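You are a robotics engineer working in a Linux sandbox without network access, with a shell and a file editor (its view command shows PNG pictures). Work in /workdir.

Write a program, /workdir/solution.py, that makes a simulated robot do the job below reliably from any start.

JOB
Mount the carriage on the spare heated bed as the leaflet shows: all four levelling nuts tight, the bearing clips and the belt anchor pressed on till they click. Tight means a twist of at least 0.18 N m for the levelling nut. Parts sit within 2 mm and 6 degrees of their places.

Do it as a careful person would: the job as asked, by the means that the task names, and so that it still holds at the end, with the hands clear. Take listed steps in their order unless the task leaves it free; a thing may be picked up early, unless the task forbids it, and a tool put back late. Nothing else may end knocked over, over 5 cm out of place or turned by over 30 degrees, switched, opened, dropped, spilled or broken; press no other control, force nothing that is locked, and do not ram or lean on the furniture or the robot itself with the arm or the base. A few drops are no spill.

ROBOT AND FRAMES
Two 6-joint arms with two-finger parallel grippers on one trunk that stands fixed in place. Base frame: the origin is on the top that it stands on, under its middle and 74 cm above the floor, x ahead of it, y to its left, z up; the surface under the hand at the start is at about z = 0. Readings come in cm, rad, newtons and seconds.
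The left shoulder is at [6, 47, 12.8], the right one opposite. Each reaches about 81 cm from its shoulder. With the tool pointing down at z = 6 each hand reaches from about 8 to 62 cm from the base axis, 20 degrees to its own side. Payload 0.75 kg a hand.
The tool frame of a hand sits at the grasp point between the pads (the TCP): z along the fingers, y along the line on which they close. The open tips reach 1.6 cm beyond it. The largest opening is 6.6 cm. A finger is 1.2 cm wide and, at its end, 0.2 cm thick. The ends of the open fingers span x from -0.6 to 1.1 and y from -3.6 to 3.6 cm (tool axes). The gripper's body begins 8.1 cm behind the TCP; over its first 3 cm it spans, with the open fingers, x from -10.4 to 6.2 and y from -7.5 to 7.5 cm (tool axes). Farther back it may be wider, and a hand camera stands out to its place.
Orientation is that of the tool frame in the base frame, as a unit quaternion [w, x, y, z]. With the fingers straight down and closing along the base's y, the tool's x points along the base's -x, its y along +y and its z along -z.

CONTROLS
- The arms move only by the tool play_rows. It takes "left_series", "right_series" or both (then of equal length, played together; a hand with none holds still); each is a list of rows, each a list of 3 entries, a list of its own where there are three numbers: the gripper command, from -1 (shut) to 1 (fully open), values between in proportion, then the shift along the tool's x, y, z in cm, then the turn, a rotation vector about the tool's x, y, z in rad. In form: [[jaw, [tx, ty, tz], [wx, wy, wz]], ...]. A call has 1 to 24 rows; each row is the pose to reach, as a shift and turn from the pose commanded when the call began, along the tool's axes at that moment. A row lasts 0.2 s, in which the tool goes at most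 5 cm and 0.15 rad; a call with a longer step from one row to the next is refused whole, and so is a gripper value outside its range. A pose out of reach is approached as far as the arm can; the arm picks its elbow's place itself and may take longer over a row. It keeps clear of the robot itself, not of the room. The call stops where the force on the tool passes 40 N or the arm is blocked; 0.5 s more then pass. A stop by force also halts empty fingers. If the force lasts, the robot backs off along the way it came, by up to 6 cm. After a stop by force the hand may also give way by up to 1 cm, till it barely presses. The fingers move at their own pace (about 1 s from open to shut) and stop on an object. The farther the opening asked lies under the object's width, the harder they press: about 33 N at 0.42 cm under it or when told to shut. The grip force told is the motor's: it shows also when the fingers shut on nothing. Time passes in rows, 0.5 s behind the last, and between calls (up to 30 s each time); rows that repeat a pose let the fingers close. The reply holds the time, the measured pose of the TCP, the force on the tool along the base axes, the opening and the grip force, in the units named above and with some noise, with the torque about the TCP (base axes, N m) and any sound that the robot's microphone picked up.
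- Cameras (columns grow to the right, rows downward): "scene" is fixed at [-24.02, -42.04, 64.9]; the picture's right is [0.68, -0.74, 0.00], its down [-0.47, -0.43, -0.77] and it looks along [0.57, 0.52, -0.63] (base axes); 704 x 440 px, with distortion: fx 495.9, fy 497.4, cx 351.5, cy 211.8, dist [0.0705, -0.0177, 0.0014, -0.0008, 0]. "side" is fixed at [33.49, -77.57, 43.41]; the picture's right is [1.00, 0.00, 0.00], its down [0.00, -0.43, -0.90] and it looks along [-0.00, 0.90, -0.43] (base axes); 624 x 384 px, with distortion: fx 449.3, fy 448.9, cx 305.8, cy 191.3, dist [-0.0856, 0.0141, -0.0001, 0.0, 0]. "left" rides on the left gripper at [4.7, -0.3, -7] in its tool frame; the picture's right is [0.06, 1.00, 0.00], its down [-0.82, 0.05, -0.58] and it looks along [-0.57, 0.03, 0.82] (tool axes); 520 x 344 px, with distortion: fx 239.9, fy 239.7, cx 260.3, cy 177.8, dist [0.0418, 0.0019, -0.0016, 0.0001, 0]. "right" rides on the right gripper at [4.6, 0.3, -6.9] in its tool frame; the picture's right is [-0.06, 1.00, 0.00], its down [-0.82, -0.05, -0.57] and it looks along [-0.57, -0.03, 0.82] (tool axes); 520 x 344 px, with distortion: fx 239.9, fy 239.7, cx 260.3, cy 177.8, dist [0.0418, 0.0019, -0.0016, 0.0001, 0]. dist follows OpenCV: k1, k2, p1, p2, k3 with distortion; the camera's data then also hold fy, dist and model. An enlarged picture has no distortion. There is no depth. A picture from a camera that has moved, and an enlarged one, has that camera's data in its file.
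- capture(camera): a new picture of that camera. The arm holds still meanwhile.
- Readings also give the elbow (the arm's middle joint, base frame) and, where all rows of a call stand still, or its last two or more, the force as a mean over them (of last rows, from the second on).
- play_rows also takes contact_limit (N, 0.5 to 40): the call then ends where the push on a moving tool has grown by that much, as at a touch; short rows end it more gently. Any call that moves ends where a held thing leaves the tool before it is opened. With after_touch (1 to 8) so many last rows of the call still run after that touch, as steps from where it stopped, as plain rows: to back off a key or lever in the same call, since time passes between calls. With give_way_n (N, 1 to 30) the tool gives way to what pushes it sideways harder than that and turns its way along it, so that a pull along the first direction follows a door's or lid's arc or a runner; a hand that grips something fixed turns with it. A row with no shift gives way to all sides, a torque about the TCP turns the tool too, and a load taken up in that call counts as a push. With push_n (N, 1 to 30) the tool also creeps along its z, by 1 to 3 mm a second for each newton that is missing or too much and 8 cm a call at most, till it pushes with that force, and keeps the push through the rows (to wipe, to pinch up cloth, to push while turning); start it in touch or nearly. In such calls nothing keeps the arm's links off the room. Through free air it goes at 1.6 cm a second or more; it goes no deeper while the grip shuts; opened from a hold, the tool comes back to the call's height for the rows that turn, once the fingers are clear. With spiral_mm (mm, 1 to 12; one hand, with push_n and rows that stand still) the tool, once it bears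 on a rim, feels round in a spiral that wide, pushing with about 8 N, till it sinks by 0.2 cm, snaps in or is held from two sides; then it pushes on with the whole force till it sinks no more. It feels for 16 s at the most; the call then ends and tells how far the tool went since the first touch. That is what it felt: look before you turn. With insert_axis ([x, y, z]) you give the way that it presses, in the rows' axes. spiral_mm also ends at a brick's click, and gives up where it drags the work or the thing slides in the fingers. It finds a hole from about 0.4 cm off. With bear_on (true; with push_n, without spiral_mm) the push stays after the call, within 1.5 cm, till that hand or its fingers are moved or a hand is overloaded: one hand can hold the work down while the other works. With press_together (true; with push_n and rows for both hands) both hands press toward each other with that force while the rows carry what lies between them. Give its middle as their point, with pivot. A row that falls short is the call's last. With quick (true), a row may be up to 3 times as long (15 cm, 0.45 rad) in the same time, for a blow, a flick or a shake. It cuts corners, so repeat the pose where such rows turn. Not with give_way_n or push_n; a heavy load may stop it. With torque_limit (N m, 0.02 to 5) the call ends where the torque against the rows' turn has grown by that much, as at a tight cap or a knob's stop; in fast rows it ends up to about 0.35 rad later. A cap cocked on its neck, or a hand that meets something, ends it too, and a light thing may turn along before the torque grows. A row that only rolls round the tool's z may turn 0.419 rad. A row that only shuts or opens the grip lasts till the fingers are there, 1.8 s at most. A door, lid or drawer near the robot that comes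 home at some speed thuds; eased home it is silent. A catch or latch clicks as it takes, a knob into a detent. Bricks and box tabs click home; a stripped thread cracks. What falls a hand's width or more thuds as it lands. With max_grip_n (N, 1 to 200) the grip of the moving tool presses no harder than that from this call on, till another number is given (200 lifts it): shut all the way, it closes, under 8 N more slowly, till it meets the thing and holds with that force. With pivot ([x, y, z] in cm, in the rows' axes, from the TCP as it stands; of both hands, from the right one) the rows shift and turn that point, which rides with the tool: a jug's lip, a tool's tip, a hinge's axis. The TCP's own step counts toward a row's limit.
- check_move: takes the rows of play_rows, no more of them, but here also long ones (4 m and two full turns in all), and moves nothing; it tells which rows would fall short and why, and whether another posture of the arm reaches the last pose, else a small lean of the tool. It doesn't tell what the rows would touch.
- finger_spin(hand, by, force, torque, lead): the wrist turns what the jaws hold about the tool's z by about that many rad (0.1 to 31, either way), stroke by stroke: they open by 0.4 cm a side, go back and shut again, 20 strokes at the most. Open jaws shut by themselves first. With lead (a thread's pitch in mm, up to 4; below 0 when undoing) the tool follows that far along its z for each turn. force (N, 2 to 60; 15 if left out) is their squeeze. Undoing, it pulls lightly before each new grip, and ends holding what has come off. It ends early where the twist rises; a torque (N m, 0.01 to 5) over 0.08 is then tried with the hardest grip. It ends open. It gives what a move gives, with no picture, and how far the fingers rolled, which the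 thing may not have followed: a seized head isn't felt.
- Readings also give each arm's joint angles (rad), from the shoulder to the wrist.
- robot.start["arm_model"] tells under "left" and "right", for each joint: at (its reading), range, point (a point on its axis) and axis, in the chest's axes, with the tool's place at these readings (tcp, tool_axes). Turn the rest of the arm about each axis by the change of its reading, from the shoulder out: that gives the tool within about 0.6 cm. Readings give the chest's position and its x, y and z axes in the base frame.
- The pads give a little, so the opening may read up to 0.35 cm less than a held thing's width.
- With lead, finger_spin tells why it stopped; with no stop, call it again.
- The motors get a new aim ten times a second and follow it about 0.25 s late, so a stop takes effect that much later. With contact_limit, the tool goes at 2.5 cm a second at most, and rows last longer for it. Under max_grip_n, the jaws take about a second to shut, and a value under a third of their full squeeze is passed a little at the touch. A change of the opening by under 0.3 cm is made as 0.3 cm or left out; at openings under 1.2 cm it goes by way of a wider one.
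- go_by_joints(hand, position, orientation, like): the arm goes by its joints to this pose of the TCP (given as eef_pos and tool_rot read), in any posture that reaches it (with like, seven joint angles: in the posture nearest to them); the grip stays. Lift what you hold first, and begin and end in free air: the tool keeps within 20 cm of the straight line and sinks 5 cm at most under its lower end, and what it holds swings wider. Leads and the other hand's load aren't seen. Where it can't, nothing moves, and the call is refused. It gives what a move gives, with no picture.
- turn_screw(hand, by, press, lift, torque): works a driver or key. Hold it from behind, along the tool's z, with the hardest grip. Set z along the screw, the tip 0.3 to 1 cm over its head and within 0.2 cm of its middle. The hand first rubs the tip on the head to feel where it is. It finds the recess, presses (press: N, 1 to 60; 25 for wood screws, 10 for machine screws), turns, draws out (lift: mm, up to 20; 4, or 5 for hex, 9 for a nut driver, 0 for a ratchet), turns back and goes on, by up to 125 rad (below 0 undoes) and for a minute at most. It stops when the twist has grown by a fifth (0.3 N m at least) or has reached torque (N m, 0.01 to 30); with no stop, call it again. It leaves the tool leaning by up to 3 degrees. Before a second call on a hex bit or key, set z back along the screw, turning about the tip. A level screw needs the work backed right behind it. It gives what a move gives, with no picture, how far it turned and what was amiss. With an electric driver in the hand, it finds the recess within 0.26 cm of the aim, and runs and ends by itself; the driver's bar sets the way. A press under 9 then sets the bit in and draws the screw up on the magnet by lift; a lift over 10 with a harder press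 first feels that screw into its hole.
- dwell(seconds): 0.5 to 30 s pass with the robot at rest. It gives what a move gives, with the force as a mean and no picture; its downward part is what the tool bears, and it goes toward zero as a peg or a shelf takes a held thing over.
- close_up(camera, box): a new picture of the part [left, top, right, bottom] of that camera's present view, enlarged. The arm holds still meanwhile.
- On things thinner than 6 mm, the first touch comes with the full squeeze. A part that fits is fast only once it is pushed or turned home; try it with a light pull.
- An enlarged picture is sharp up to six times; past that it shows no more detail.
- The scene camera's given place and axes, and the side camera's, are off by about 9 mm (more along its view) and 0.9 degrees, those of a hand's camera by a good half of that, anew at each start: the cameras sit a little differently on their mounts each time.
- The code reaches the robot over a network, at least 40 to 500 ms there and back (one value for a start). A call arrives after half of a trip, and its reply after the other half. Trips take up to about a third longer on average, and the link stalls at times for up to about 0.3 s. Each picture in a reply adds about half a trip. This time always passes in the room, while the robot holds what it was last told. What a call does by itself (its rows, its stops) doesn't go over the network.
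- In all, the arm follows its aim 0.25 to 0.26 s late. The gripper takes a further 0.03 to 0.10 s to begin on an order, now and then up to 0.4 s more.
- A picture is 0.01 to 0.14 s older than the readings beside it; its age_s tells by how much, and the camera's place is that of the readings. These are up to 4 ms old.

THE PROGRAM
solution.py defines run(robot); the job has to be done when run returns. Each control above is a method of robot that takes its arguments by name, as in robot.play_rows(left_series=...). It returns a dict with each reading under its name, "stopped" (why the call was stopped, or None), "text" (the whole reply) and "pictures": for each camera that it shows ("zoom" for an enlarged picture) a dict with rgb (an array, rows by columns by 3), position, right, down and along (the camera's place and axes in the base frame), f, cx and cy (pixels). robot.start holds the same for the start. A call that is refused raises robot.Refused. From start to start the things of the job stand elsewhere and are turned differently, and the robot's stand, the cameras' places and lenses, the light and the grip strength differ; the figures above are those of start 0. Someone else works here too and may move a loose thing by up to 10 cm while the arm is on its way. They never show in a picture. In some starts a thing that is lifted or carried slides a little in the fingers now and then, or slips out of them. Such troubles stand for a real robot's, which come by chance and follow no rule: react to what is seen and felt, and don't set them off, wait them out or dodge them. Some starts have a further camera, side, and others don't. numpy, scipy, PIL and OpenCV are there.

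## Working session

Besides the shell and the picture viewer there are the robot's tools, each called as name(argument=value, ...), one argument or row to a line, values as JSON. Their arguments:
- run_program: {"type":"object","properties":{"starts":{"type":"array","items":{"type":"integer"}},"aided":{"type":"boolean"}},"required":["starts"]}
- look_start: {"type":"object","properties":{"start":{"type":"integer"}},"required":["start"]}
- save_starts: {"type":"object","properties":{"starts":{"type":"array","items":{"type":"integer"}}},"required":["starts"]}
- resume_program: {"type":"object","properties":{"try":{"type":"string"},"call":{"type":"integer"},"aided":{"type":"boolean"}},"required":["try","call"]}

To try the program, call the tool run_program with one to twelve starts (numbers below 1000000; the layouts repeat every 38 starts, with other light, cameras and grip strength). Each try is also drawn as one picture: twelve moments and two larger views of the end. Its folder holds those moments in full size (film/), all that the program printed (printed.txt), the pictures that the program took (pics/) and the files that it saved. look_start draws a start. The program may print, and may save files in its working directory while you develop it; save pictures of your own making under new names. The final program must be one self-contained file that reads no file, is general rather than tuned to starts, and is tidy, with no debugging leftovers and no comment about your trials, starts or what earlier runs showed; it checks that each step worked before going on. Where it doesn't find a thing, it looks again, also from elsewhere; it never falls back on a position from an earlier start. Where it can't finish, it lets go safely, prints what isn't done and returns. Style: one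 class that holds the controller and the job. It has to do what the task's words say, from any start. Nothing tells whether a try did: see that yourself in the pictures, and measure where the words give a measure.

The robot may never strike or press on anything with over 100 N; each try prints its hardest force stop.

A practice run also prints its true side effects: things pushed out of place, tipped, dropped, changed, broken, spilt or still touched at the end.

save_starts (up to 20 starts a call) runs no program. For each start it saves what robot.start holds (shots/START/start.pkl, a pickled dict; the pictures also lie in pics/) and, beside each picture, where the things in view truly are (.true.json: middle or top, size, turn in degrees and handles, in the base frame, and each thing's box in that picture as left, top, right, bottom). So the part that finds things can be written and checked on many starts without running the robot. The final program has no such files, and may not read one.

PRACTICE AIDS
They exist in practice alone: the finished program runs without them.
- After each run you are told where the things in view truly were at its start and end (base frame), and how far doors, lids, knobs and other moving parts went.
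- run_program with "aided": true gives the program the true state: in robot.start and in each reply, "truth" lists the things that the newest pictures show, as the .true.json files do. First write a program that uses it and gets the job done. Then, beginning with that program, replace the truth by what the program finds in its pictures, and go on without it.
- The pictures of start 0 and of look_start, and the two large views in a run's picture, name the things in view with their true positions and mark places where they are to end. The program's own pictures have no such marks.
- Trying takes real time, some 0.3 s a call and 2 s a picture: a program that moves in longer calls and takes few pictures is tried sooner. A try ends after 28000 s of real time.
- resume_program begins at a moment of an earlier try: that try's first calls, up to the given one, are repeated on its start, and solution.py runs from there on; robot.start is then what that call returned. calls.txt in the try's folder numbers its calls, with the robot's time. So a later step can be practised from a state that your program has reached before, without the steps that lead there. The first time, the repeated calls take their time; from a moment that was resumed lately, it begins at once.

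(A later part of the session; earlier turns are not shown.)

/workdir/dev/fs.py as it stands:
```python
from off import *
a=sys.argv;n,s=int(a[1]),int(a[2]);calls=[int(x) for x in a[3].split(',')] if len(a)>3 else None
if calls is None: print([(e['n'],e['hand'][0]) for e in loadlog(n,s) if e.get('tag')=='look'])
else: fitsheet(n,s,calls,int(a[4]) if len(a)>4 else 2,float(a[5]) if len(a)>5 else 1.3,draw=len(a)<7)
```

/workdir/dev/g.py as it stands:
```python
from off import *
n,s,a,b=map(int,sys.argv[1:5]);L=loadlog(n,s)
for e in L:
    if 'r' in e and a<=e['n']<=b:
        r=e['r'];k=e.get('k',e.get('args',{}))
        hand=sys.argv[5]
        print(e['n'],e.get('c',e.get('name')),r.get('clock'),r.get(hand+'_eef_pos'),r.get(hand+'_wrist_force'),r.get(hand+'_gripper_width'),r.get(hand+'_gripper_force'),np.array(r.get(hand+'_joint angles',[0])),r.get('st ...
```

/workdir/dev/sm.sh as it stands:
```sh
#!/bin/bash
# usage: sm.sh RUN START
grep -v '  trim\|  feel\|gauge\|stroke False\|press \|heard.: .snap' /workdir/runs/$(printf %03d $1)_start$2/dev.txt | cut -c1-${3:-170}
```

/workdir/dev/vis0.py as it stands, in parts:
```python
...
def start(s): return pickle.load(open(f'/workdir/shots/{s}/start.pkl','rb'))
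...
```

```bash
cd /workdir; grep -l "left the tool\|SLIP" runs/*/dev.txt; grep -h "left the tool\|SLIP" runs/*/dev.txt | cut -c1-250; cd dev; python g.py 40 89 256 268 left; ./sm.sh 40 89 260 | awk -F'[][ ]' '$2>=860 && $2<=1400' | cut -c1-330
```

```text
runs/033_start2/dev.txt
runs/040_start89/dev.txt
[889 1548s] NOTE play_rows {'stopped': 'stopped in row 3 (right hand): the held thing left the tool; the commanded pose is now the measured one'}
[263 494s] NOTE play_rows {'stopped': 'stopped in row 6 (left hand): the held thing left the tool; the commanded pose is now the measured one'}
[264 495s] SLIP the carriage has slipped out of the left hand
256 play_rows 482.3 [25.07, 35.77, 3.78] [0.7, -0.8, 3.0] 2.48 0.0 [ 0.55 -0.29  0.    2.57 -0.03  0.74 -1.23] None None
257 play_rows 483.9 [25.05, 35.79, 3.74] [-2.4, 2.1, -1.7] 2.48 0.2 [ 0.55 -0.29  0.    2.57 -0.03  0.74 -1.23] None None
258 play_rows 485.6 [25.01, 35.84, 3.53] [0.2, 1.5, 2.6] 2.48 0.1 [ 0.56 -0.28  0.    2.57 -0.04  0.74 -1.22] None None
259 play_rows 486.9 [24.94, 35.86, 3.3] [-0.1, -0.7, 0.9] 2.48 0.0 [ 0.55 -0.27  0.    2.57 -0.03  0.74 -1.23] None None
260 play_rows 488.2 [24.86, 35.91, 3.08] [-0.7, 1.0, 3.3] 2.48 0.1 [ 0.56 -0.26  0.    2.57 -0.04  0.74 -1.22] None None
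261 play_rows 489.7 [24.83, 35.92, 3.07] [0.2, 0.9, -1.7] 2.48 0.0 [ 0.56 -0.26  0.    2.57 -0.04  0.74 -1.22] None None
262 play_rows 491.4 [24.81, 35.9, 3.08] [1.6, -2.4, 0.6] 0.96 30.6 [ 0.56 -0.26  0.    2.57 -0.04  0.74 -1.22] None None
263 play_rows 494.2 [24.72, 35.86, 6.17] [0.8, 0.5, 0.3] 0.0 24.5 [ 0.56 -0.35  0.    2.52 -0.03  0.89 -1.23] stopped in row 6 (left hand): the held thing left the tool; the commanded pose is now the measured one None
264 go_by_joints 495.3 [24.69, 35.88, 6.17] [-0.8, -0.1, -0.8] 0.0 24.0 [ 0.56 -0.35  0.    2.52 -0.03  0.89 -1.23] None None
265 play_rows 496.8 [24.67, 35.9, 6.18] [0.4, -0.6, -1.4] 0.99 0.0 [ 0.56 -0.35  0.    2.52 -0.03  0.89 -1.23] None None
266 play_rows 498.3 [24.62, 35.89, 7.5] [-0.2, -0.5, -3.9] 0.99 0.0 [ 0.56 -0.38  0.    2.49 -0.03  0.95 -1.25] None None
267 play_rows 499.9 [24.66, 35.87, 7.63] [0.0, 0.1, -3.8] 0.99 0.0 [ 0.56 -0.38  0.    2.49 -0.03  0.95 -1.25] None None
268 play_rows 503.4 [28.14, 37.8, 18.44] [0.9, -0.1, -3.6] 0.99 0.2 [ 0.39 -0.41  0.    2.13  0.    1.39 -0.51] None None
[860 1637s]   grip [0.08 0.01 2.2 ] 3.19
[862 1639s] stroke True [ 0.12 -0.    2.2 ] 2.62 3.19 [-0.16, -0.18, -0.12]
[865 1642s] sight nut 0.83/283 [  0.06   0.07   0.05   0.76   0.05 -89.2 ]
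[868 1648s]   grip [0.34 0.01 2.18] 3.25
[878 1664s] tighten [0.1  0.13 0.23 0.24 0.33] 0.33 0.03299999999999992 3.22
[880 1668s] == fitted nut
[896 1696s] picked bearing [20.84 15.32 -0.01] [0.42 0.02 2.36] 2.29 left (0, 180) [0. 0. 0.]
[912 1724s] stop 0.00 [0. 0.] [-0.01  0.03 -0.  ]
[916 1729s] sight bearing 0.66/40 [-0.36  0.14 -0.13 -3.45 -0.   -0.11]
[916 1729s] misfit bearing 0.78/214 [-0.57 -0.04  0.08 -3.72  0.52 -0.08]
[916 1729s] AMISS bearing
[923 1742s] picked bearing [37.78  3.08  3.28] [ 0.47 -0.09  2.29] 2.29 left (0, 180) [0. 0. 0.]
[924 1744s] SET ASIDE bearing
[951 1790s] picked bearing [17.99 -0.07  0.04] [0.4  0.01 2.3 ] 2.29 left (0, 180) [0. 0. 0.]
[972 1827s] stop 0.07 [0. 0.] [ 0.01  0.03 -0.07]
[976 1832s] sight bearing 0.80/53 [ 0.03  0.06 -0.04 -5.31 -0.   -0.14]
[976 1832s] misfit bearing 0.74/211 [-0.12 -0.09 -0.   -5.46  0.38 -0.03]
[976 1832s] AMISS bearing
[983 1845s] picked bearing [37.8   3.07  3.29] [0.32 0.06 2.48] 2.29 left (0, 180) [0. 0. 0.]
[984 1847s] SET ASIDE bearing
[1009 1891s] picked bearing [18.12 -0.07  0.05] [ 0.21 -0.11  2.37] 2.29 left (0, 180) [0. 0. 0.]
[1026 1922s] stop 0.03 [0. 0.] [ 0.02  0.01 -0.03]
[1030 1927s] sight bearing 1.00/56 [ 0.14  0.17 -0.09 -0.02  0.    0.03]
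[1030 1927s] misfit bearing 0.78/204 [-0.02  0.03 -0.03 -0.18  0.4   0.11]
[1030 1927s] == fitted bearing
[1042 1954s] picked bearing [47.08  3.05 -0.01] [0.5  0.03 2.34] 2.29 left (-10, 180) [0. 0. 0.]
[1059 1981s] stop 0.03 [0. 0.] [ 0.   -0.03 -0.03]
[1063 1986s] sight bearing 0.98/65 [ 0.13  0.19 -0.05 -0.59  0.   -0.01]
[1063 1986s] misfit bearing 0.69/290 [-0.02  0.03 -0.04 -0.55 -0.11  0.13]
[1063 1986s] == fitted bearing
[1079 2021s] NOTE play_rows {'right hand out of reach, approached as far as the arm can': 'row 10 (row 10: joint 6 at its end (1 is at the shoulder); short by 0.1 cm and 0.07 rad)'}
[1080 2022s] NOTE play_rows {'right hand out of reach, approached as far as the arm can': 'row 1 (row 1: joint 6 at its end (1 is at the shoulder); short by 1.0 cm and 0.087 rad)'}
[1081 2023s] NOTE play_rows {'right hand out of reach, approached as far as the arm can': 'row 1 (row 1: joint 6 at its end (1 is at the shoulder); short by 0.7 cm and 0.052 rad)'}
[1082 2024s] NOTE play_rows {'right hand out of reach, approached as far as the arm can': 'row 1 (row 1: joint 6 at its end (1 is at the shoulder); short by 0.6 cm and 0.052 rad)'}
[1084 2027s] NOTE play_rows {'right hand out of reach, approached as far as the arm can': 'row 1 (row 1: joint 6 at its end (1 is at the shoulder); short by 0.7 cm and 0.035 rad)'}
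[1105 2057s] NOTE play_rows {'right hand out of reach, approached as far as the arm can': 'row 3 (row 3: joint 2 at its end (1 is at the shoulder); short by 1.3 cm and 0.052 rad)'}
[1106 2059s] NOTE play_rows {'right hand out of reach, approached as far as the arm can': 'row 3 (row 3: joint 2 at its end (1 is at the shoulder); short by 2.9 cm and 0.052 rad)'}
[1108 2061s] NOTE play_rows {'right hand out of reach, approached as far as the arm can': 'row 1 (row 1: joint 2 at its end (1 is at the shoulder); short by 0.5 cm and 0.0 rad)'}
[1115 2071s] missed 0.0 2.4
[1153 2135s] picked bearing [ 62.06 -25.37   0.1 ] [1.08 0.15 1.8 ] 2.36 right (-10, 180) [0. 0. 0.]
[1160 2150s] NOTE play_rows {'stopped': 'stopped in row 3 (right hand): the force on the tool passed its limit at 40 N (the readings are from after the stop); the commanded pose is now the measured one'}
[1172 2168s] stop 0.78 [0. 0.] [-0.66 -0.4  -0.49]
[1185 2186s] stop 1.05 [0. 0.] [-0.46 -0.44 -0.85]
[1202 2211s] stop 0.75 [0. 0.] [-0.62 -0.36 -0.49]
[1212 2225s] stop 0.68 [0. 0.] [-0.68 -0.28 -0.41]
[1226 2244s] stop 0.79 [0. 0.] [-0.58 -0.47 -0.52]
[1238 2261s] stop 0.83 [0. 0.] [-0.59 -0.34 -0.61]
[1252 2281s] stop 0.66 [0. 0.] [-0.65 -0.28 -0.41]
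[1269 2307s] stop 0.71 [0. 0.] [-0.62 -0.32 -0.48]
[1283 2326s] stop 0.89 [0. 0.] [-0.47 -0.52 -0.67]
[1298 2348s] stop 0.79 [0. 0.] [-0.52 -0.4  -0.59]
[1310 2365s] stop 0.55 [0. 0.] [-0.42 -0.11 -0.42]
[1322 2383s] stop 0.65 [0. 0.] [-0.3  -0.25 -0.53]
[1331 2395s] stop 0.35 [0. 0.] [-0.12 -0.03 -0.33]
[1342 2411s] stop 0.35 [0.   0.04] [-0.2  -0.08 -0.29]
[1345 2416s] SET ASIDE bearing
[1369 2454s] picked bearing [18.01 -0.02 -0.07] [0.17 0.09 2.22] 2.29 right (0, 180) [0. 0. 0.]
[1384 2477s] stop -0.03 [0. 0.] [0.05 0.05 0.03]
[1388 2482s] sight bearing 1.00/60 [ 0.04  0.13 -0.09 -0.   -0.    0.04]
[1388 2482s] misfit bearing 0.76/176 [ 0.03  0.01 -0.06  0.14 -0.12  0.  ]
[1388 2482s] == fitted bearing
```

```bash
cd /workdir; python - <<'E'
import re,glob,collections,numpy as np
W=collections.defaultdict(list)
for f in glob.glob('runs/03[5-9]*/dev.txt')+glob.glob('runs/040*/dev.txt'):
    for l in open(f):
        m=re.search(r'picked (\w+) \[.*?\] \[(.*?)\] ([\d.]+) (\w+)',l)
        if m: W[m[1],round(float(m[3])*1.5)].append(float(m[3]))
        if 'missed' in l or '40 N' in l: print(f[5:18],l[:120].strip())
for k,v in sorted(W.items()): print(k,len(v),np.percentile(v,[0,2,10,50,90,100]))
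E
grep -h "hardest" runs/040_start{94,112,89}/*.txt | head
```

```text
036_start60/d [202 333s] NOTE play_rows {'stopped': 'stopped in row 1 (right hand): the force on the tool passed its limit at 40 N (th
040_start112/ [1322 2307s] NOTE play_rows {'stopped': 'stopped in row 4 (right hand): the force on the tool passed its limit at 40 N (
040_start94/d [233 406s] NOTE play_rows {'stopped': 'stopped in row 1 (left hand): the force on the tool passed its limit at 40 N (the
040_start94/d [1100 1854s] missed 0.0 1.505632437744217
040_start94/d [1120 1882s] missed 0.0 1.505632437744217
040_start94/d [1149 1922s] missed 0.0 1.505632437744217
040_start89/d [1115 2071s] missed 0.0 2.4
040_start89/d [1160 2150s] NOTE play_rows {'stopped': 'stopped in row 3 (right hand): the force on the tool passed its limit at 40 N (
040_start105/ [895 1434s] missed 0.0 1.505632437744217
040_start105/ [1123 1764s] missed 1.36 2.88
('anchor', 3) 10 [1.79   1.7918 1.799  1.825  1.83   1.83  ]
('anchor', 4) 8 [2.4  2.4  2.4  2.41 2.42 2.42]
('bearing', 2) 6 [1.36  1.36  1.36  1.375 1.38  1.38 ]
('bearing', 3) 76 [2.26 2.26 2.27 2.28 2.3  2.31]
('bearing', 4) 3 [2.35  2.35  2.35  2.35  2.358 2.36 ]
('carriage', 1) 15 [0.94 0.94 0.94 0.95 0.96 0.96]
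('clip', 2) 4 [1.48  1.48  1.48  1.48  1.494 1.5  ]
('clip', 4) 63 [2.73 2.76 2.76 2.77 2.79 2.79]
('nut', 5) 56 [3.18  3.181 3.2   3.25  3.28  3.3  ]
('spacer', 2) 56 [1.22  1.23  1.235 1.25  1.3   1.41 ]
press None stops 1, the hardest at 40 N
press None stops 1, the hardest at 40 N
press None stops 1, the hardest at 40 N
```

```bash
cd /workdir/dev; python g.py 40 89 1070 1116 right | cut -c1-130; python - <<'E'
import pickle
s=pickle.load(open('/workdir/shots/0/start.pkl','rb'))
for j in s['arm_model']['right']['joints'] if 'joints' in s['arm_model']['right'] else [s['arm_model']['right']]: print(j)
E
```

```text
1070 play_rows 2003.8 [55.65, -15.61, 10.01] [-2.0, -1.3, -2.9] 3.72 0.0 [ 0.58  0.76  0.    0.84 -0.04  1.35 -0.01] None None
1071 play_rows 2006.1 [50.52, -19.58, 20.49] [7.7, 5.0, 2.1] 3.72 0.0 [ 0.57  0.54  0.    0.87 -0.05  1.63 -0.02] None None
1072 capture None None None None None [0] None None
1073 play_rows 2009.3 [60.75, -24.29, 9.81] [-10.2, -3.8, -0.8] 3.72 0.0 [ 0.42  0.79  0.    0.8  -0.08  1.36  0.25] None None
1074 play_rows 2011.0 [60.58, -24.15, 6.25] [1.5, 0.5, 2.4] 3.72 0.1 [ 0.42  0.8   0.    0.9  -0.08  1.25  0.26] None None
1075 close_up None None None None None [0] None None
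1076 play_rows 2013.8 [60.43, -24.22, 3.7] [1.8, 0.9, 3.0] 3.72 0.1 [ 0.41  0.81  0.    0.97 -0.04  1.18 -0.03] None None
1077 close_up None None None None None [0] None None
1078 play_rows 2018.0 [60.75, -24.66, 3.2] [-5.1, -1.5, 0.0] 3.72 0.0 [ 0.41  0.81  0.    0.98 -0.06  1.15  1.76] None None
1079 play_rows 2020.9 [61.2, -24.96, 3.38] [1.0, 0.5, 0.8] 3.72 0.0 [ 0.4   0.81  0.    0.98 -0.07  1.14  3.06] None None
1080 play_rows 2022.0 [61.02, -24.98, 3.38] [-2.1, -1.1, 0.2] 3.72 0.0 [ 0.4   0.81  0.    0.98 -0.05  1.15  3.06] None None
1081 play_rows 2023.1 [60.6, -24.91, 3.28] [-7.6, -3.4, -1.2] 3.72 0.1 [ 0.39  0.81  0.    0.98 -0.02  1.16  3.06] None None
1082 play_rows 2024.2 [60.58, -24.83, 3.3] [-1.3, -0.8, 0.3] 3.72 0.1 [0.38 0.81 0.   0.98 0.   1.17 3.06] None None
1083 play_rows 2025.9 [60.13, -24.75, 3.31] [-5.2, -1.8, -0.6] 3.72 0.1 [0.38 0.81 0.   0.98 0.05 1.19 3.06] None None
1084 play_rows 2027.0 [60.15, -24.76, 3.33] [-4.1, -1.2, -1.0] 3.72 0.0 [0.38 0.81 0.   0.98 0.05 1.19 3.06] None None
1085 play_rows 2028.7 [60.25, -24.41, 3.45] [-3.7, -1.6, 0.5] 3.72 0.1 [0.37 0.81 0.   0.97 0.07 1.18 3.06] None None
1086 play_rows 2030.3 [60.37, -24.43, 3.18] [-3.5, -1.0, 2.2] 3.72 0.1 [0.37 0.81 0.   0.98 0.07 1.17 3.06] None None
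1087 play_rows 2031.6 [60.29, -24.51, 2.68] [-9.5, -2.7, 0.2] 3.72 0.2 [0.37 0.82 0.   0.98 0.07 1.17 3.06] None None
1088 play_rows 2032.9 [60.31, -24.51, 2.67] [0.3, 0.2, 0.9] 3.72 0.1 [0.37 0.82 0.   0.97 0.07 1.17 3.06] None None
1089 play_rows 2034.2 [60.2, -24.61, 2.32] [-9.0, -4.0, -0.8] 3.72 0.1 [0.37 0.83 0.   0.97 0.07 1.18 3.06] None None
1090 play_rows 2035.5 [60.24, -24.65, 2.32] [-6.6, -2.1, 0.6] 3.72 0.1 [0.37 0.83 0.   0.97 0.07 1.18 3.06] None None
1091 play_rows 2036.8 [60.23, -24.66, 2.22] [-5.3, -2.3, 0.3] 3.72 0.0 [0.37 0.83 0.   0.97 0.07 1.18 3.06] None None
1092 play_rows 2038.3 [62.2, -26.54, 3.71] [-8.8, -3.2, -0.9] 3.72 0.1 [0.34 0.83 0.   0.92 0.02 1.18 2.79] None None
1093 play_rows 2040.0 [62.38, -26.64, 3.02] [-8.9, -2.4, 7.8] 3.75 0.0 [0.34 0.85 0.   0.91 0.01 1.18 2.78] None None
1094 play_rows 2041.3 [62.45, -26.6, 3.03] [-1.4, 1.2, 10.8] 3.75 1.0 [0.34 0.85 0.   0.91 0.01 1.18 2.78] None None
1095 play_rows 2042.6 [62.44, -26.62, 3.02] [-7.7, -2.8, 11.0] 3.75 0.8 [0.34 0.85 0.   0.91 0.01 1.18 2.79] None None
1096 play_rows 2043.9 [62.43, -26.65, 3.02] [-6.2, -1.2, 11.9] 3.75 0.6 [0.34 0.85 0.   0.91 0.01 1.18 2.79] None None
1097 play_rows 2045.2 [62.44, -26.68, 3.01] [-6.0, -0.4, 12.0] 3.75 0.9 [0.34 0.85 0.   0.91 0.01 1.18 2.79] None None
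1098 play_rows 2046.7 [62.58, -26.61, 3.0] [2.8, 2.7, 15.9] 3.75 0.9 [0.34 0.85 0.   0.9  0.01 1.18 2.79] None None
1099 play_rows 2048.0 [62.59, -26.62, 2.99] [-0.6, 1.4, 16.0] 3.75 0.6 [0.34 0.85 0.   0.9  0.01 1.18 2.79] None None
1100 play_rows 2049.3 [62.63, -26.61, 2.99] [-0.5, 1.2, 16.1] 3.75 0.9 [0.34 0.85 0.   0.9  0.01 1.18 2.79] None None
1101 play_rows 2050.9 [65.04, -27.85, 5.02] [-11.7, -2.7, -0.8] 3.72 0.0 [ 0.32  0.88  0.    0.8  -0.02  1.2   2.51] None None
1102 play_rows 2052.6 [64.98, -28.31, 1.95] [-11.4, -2.1, 13.0] 3.78 1.8 [ 0.32  0.94  0.    0.77 -0.04  1.21  2.51] None None
1103 play_rows 2054.0 [67.67, -28.9, 4.28] [-12.6, -3.5, -0.3] 3.72 0.0 [ 0.3   0.99  0.    0.62 -0.07  1.23  2.24] None None
1104 play_rows 2055.8 [67.69, -29.28, 2.14] [-21.7, -3.6, 21.0] 3.88 4.5 [ 0.3   1.06  0.    0.55 -0.08  1.28  2.24] None None
1105 play_rows 2057.2 [69.81, -29.46, 3.64] [0.0, 0.3, 1.3] 3.72 0.0 [ 0.29  1.2   0.    0.22 -0.09  1.39  2.  ] None None
1106 play_rows 2058.8 [69.98, -30.11, 3.38] [-18.5, -5.7, 6.8] 3.72 0.2 [ 0.29  1.17  0.    0.3  -0.11  1.35  2.  ] None None
1107 play_rows 2060.0 [69.9, -30.16, 2.35] [-10.4, -1.5, 22.1] 3.75 0.9 [ 0.29  1.17  0.    0.32 -0.11  1.33  2.  ] None None
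1108 play_rows 2061.1 [70.54, -30.04, 4.27] [-5.8, -0.6, 4.0] 3.72 0.0 [ 0.29  1.16  0.    0.28 -0.11  1.33  1.93] None None
1109 play_rows 2062.8 [70.4, -30.17, 2.77] [-15.5, -4.2, 3.7] 3.72 0.2 [ 0.29  1.17  0.    0.32 -0.11  1.31  1.93] None None
1110 play_rows 2064.1 [70.43, -30.16, 3.07] [-7.0, -2.1, 5.6] 3.72 0.0 [ 0.29  1.17  0.    0.31 -0.11  1.32  1.93] None None
1111 play_rows 2065.3 [70.4, -30.16, 2.68] [-6.0, -3.0, 5.4] 3.72 0.1 [ 0.29  1.17  0.    0.32 -0.11  1.31  1.93] None None
1112 play_rows 2066.6 [70.4, -30.17, 2.93] [-17.6, -5.7, 4.0] 3.72 0.0 [ 0.29  1.17  0.    0.32 -0.11  1.31  1.93] None None
1113 play_rows 2067.9 [70.35, -30.16, 2.43] [-5.2, -1.3, 12.1] 3.75 0.8 [ 0.29  1.17  0.    0.32 -0.11  1.31  1.93] None None
1114 play_rows 2069.4 [70.77, -29.94, 3.73] [-2.3, -1.1, 5.1] 3.72 0.1 [ 0.29  1.2   0.    0.22 -0.1   1.35  1.86] None None
1115 play_rows 2071.1 [70.96, -29.83, 4.28] [-12.8, -3.0, 3.8] 0.0 22.6 [ 0.29  1.16  0.    0.29 -0.1   1.3   1.86] None None
1116 play_rows 2072.6 [70.81, -29.87, 3.03] [-0.6, 0.3, 2.5] 0.99 0.1 [ 0.29  1.17  0.    0.32 -0.1   1.29  1.86] None None
{'at': [0.88087, 0.15917, 0.0, 1.41232, 0.0014, 1.58127, 0.88349], 'range': [[-3.05433, 3.05433], [-1.81514, 1.22173], [0.0, 0.0], [0.03491, 3.10669], [-3.05433, 3.05433], [-1.8326, 2.19911], [-3.05433, 3.05433]], 'point': [[6.0, -47.0, -4.8], [6.0, -47.0, 0.0], [6.0, -47.0, 0.0], [12.77, -38.8, 28.68], [25.5, -23.37, 28.67], [31.87, -15.66, 28.66], [31.78, -15.74, 18.19]], 'axis': [[0.0, 0.0, 1.0], [-0.7712, 0.6365, 0.0], [0.0, 0.0, 0.0], [-0.7712, 0.6365, 0.0], [0.6365, 0.7712, -0.0007], [-0.7712, 0.6365, 0.0014], [-0.0082, -0.0078, -0.9999]], 'slides': [False, False, False, False, False, False, False], 'tcp': [31.71, -15.82, 8.69], 'tool_axes': [[-1.0, 0.0036, 0.0074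], [0.0035, 1.0, -0.0078], [-0.0074, -0.0078, -0.9999]]}
```

```bash
cd /workdir/dev; python fs.py 40 89 916,976,1030 3 1.0; cp ../v/a.png ../v/b.png; python fs.py 40 89 916,976,1030 3 1.0 x; python -c "
import cv2,numpy as np
cv2.imwrite('/workdir/v/a.png',np.vstack([cv2.imread('/workdir/v/b.png'),cv2.imread('/workdir/v/a.png')]))"; grep -h "misfit bearing" ../runs/040*/dev.txt | awk '{print}' | cut -c1-100 | awk -F'[][]' '{split($4,a," "); if (a[4]>2||a[4]<-2||a[1]>0.2||a[1]<-0.2) print}'; ./sm.sh 40 98 | grep -B4 -A2 AMISS
```

```text
[916 1729s] misfit bearing 0.78/214 [-0.57 -0.04  0.08 -3.72  0.52 -0.08]
[976 1832s] misfit bearing 0.74/211 [-0.12 -0.09 -0.   -5.46  0.38 -0.03]
[1021 1542s] misfit bearing 0.71/176 [-0.49 -0.04  0.02 -3.55  0.47 -0.05]
[1005 1525s] stop 0.28 [ 0.   -0.02] [ 0.05 -0.05 -0.28]
[1017 1538s] stop 0.10 [0.   0.02] [-0.03  0.03 -0.1 ]
[1021 1542s] sight bearing 0.67/37 [-0.35  0.12 -0.04 -3.38  0.    0.04]
[1021 1542s] misfit bearing 0.71/176 [-0.49 -0.04  0.02 -3.55  0.47 -0.05]
[1021 1542s] AMISS bearing
[1029 1553s] picked bearing [38.5   2.96  3.28] [0.31 0.15 2.42] 2.29 left (0, 0) [0. 0. 0.]
[1030 1555s] SET ASIDE bearing
```

View /workdir/v/a.png

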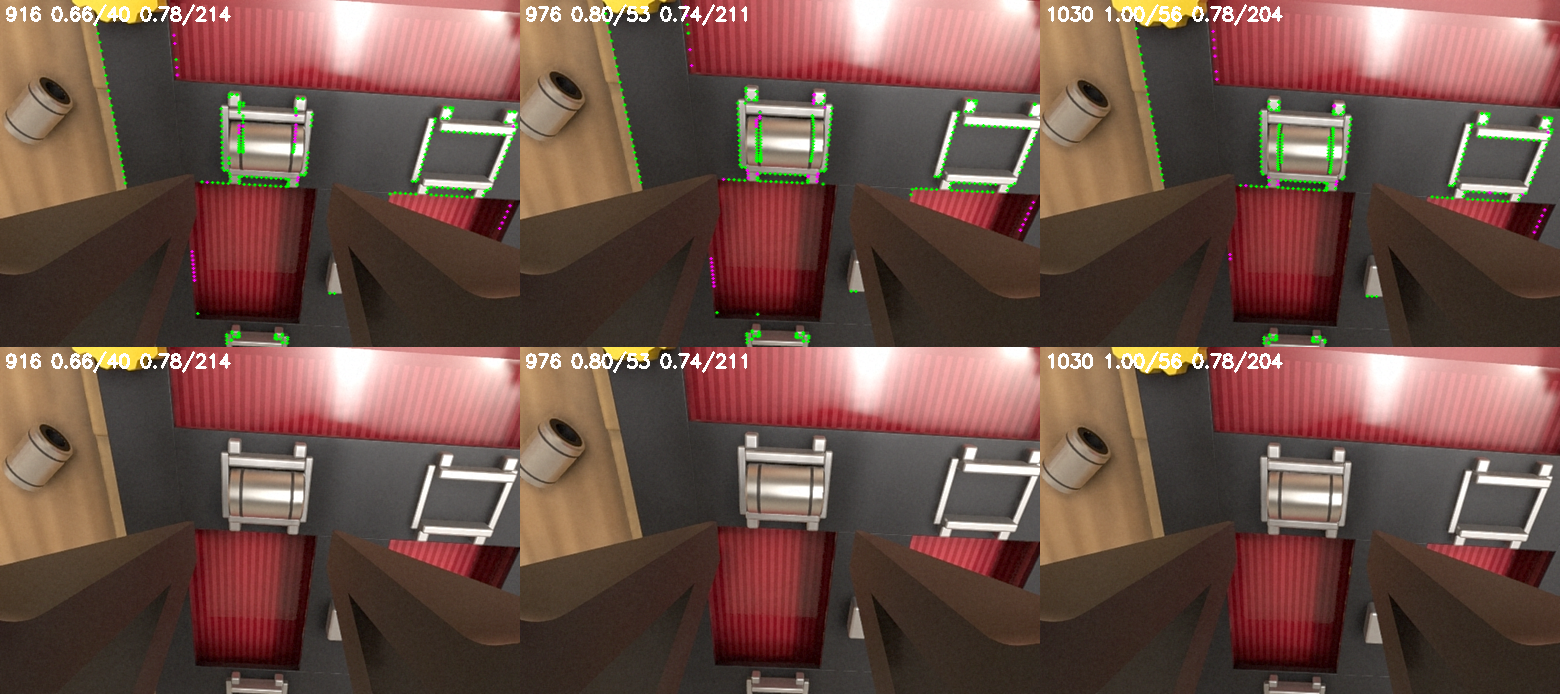

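```bash
cd /workdir/dev; ./sm.sh 33 2 200 | awk -F'[][ ]' '$2>=850 && $2<=910' | cut -c1-230; python g.py 33 2 878 892 right | cut -c1-150; cd ..; python - <<'E'
import re,glob,numpy as np
# slides: change of held offset between pick and gauges
for f in sorted(glob.glob('runs/03[4-9]*/dev.txt')+glob.glob('runs/040*/dev.txt')):
    last=None
    for l in open(f):
        m=re.search(r'picked (\w+) \[.*?\] \[(.*?)\]',l)
        if m: last=np.array(m[2].split(),float);last[1]=0;kind=m[1];first=True
        m=re.search(r'gauge ([\d.]+) \S+ \[.*?\] \[(.*?)\] \[(.*?)\]',l)
        if m and last is not None:
            o=np.array(m[2].split(),float)
            if np.abs(o-last).max()>(0.33 if first else 0.18): print(f[5:17],l[:14],kind,first,m[1],last,o,m[3])
            last=o;first=False
E
```

```text
[857 1494s] tight [(0.1, 3), (0.26, 17), (0.42, 30)]
[866 1514s] sight nut 0.50/78 [ 0.1   0.06  0.15 -0.09 -0.22 -0.06]
[889 1548s] NOTE play_rows {'stopped': 'stopped in row 3 (right hand): the held thing left the tool; the commanded pose is now the measured one'}
[901 1566s] not tight [(0.13, 14), (0.24, 24), (0.33, 30), (0.07, 7), (0.13, 14), (0.19, 15), (0.03, 4), (0.0, 0), (-0.02, 1), (0.0, 4), (-0.01, 8), (0.01, 0), (0.0, 5)]
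878 play_rows 1532.3 [22.67, 3.12, 5.43] [0.2, 0.2, -0.3] 3.2 29.0 [ 1.25  0.69  0.    1.11 -0.01  1.34 -2.48] None None
879 play_rows 1533.7 [22.66, 3.1, 5.43] [1.5, -1.3, -0.3] 3.2 29.2 [ 1.25  0.69  0.    1.11 -0.01  1.34 -2.38] None None
880 play_rows 1535.2 [22.66, 3.1, 5.43] [1.4, -0.1, 0.2] 3.2 28.9 [ 1.25  0.69  0.    1.11 -0.01  1.34 -2.37] None None
881 play_rows 1536.6 [22.84, 3.12, 5.42] [1.2, -3.4, 0.1] 3.17 28.7 [ 1.25  0.69  0.    1.11 -0.02  1.34 -2.23] None None
882 play_rows 1538.1 [22.85, 3.1, 5.43] [1.0, -3.7, 0.3] 3.14 28.9 [ 1.25  0.69  0.    1.11 -0.02  1.34 -2.23] None None
883 play_rows 1539.5 [23.04, 3.04, 5.44] [3.1, 5.2, 1.2] 3.04 29.0 [ 1.25  0.69  0.    1.11 -0.02  1.34 -2.12] None None
884 play_rows 1541.0 [23.05, 3.04, 5.43] [4.1, 4.3, 2.3] 3.04 28.9 [ 1.25  0.69  0.    1.11 -0.02  1.34 -2.11] None None
885 play_rows 1542.4 [23.21, 2.99, 5.43] [4.9, 2.1, 0.3] 2.98 28.8 [ 1.25  0.69  0.    1.11 -0.02  1.34 -2.  ] None None
886 play_rows 1544.0 [23.22, 2.98, 5.43] [4.1, 2.1, -0.1] 2.98 28.6 [ 1.25  0.69  0.    1.11 -0.02  1.34 -2.  ] None None
887 play_rows 1545.3 [23.74, 2.83, 5.41] [5.5, -2.0, -0.2] 2.37 29.4 [ 1.24  0.69  0.    1.11 -0.02  1.34 -1.87] None None
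888 play_rows 1546.9 [23.75, 2.83, 5.41] [6.5, 0.0, 0.1] 2.37 29.2 [ 1.24  0.69  0.    1.11 -0.03  1.34 -1.86] None None
889 play_rows 1548.5 [24.34, 2.46, 5.48] [-1.4, -4.7, -0.7] 0.0 20.1 [ 1.23  0.69  0.    1.11 -0.04  1.35 -1.75] stopped in row 3 (right hand): the he
890 go_by_joints 1549.5 [24.34, 2.47, 5.49] [0.7, 1.2, -0.8] 0.0 20.3 [ 1.23  0.69  0.    1.11 -0.04  1.35 -1.75] None None
891 play_rows 1551.0 [24.34, 2.47, 5.5] [-0.3, 2.4, -0.4] 0.0 20.4 [ 1.23  0.69  0.    1.11 -0.04  1.35 -1.75] None None
892 play_rows 1552.4 [24.33, 2.45, 5.51] [-0.9, -0.3, -0.5] 0.0 20.3 [ 1.23  0.69  0.    1.11 -0.04  1.35 -1.62] None None
036_start41/ [898 1442s] ga bearing False 0.82 [0.28 0.   2.31] [0.49 0.   2.35] 0.89 0.21
040_start88/ [839 1480s] ga bearing False 0.86 [0.36 0.03 2.19] [0.54 0.01 2.24] 0.3 0.5
040_start88/ [971 1696s] ga bearing False 0.79 [0.23 0.04 2.31] [0.44 0.02 2.38] -0.59 -0.84
```

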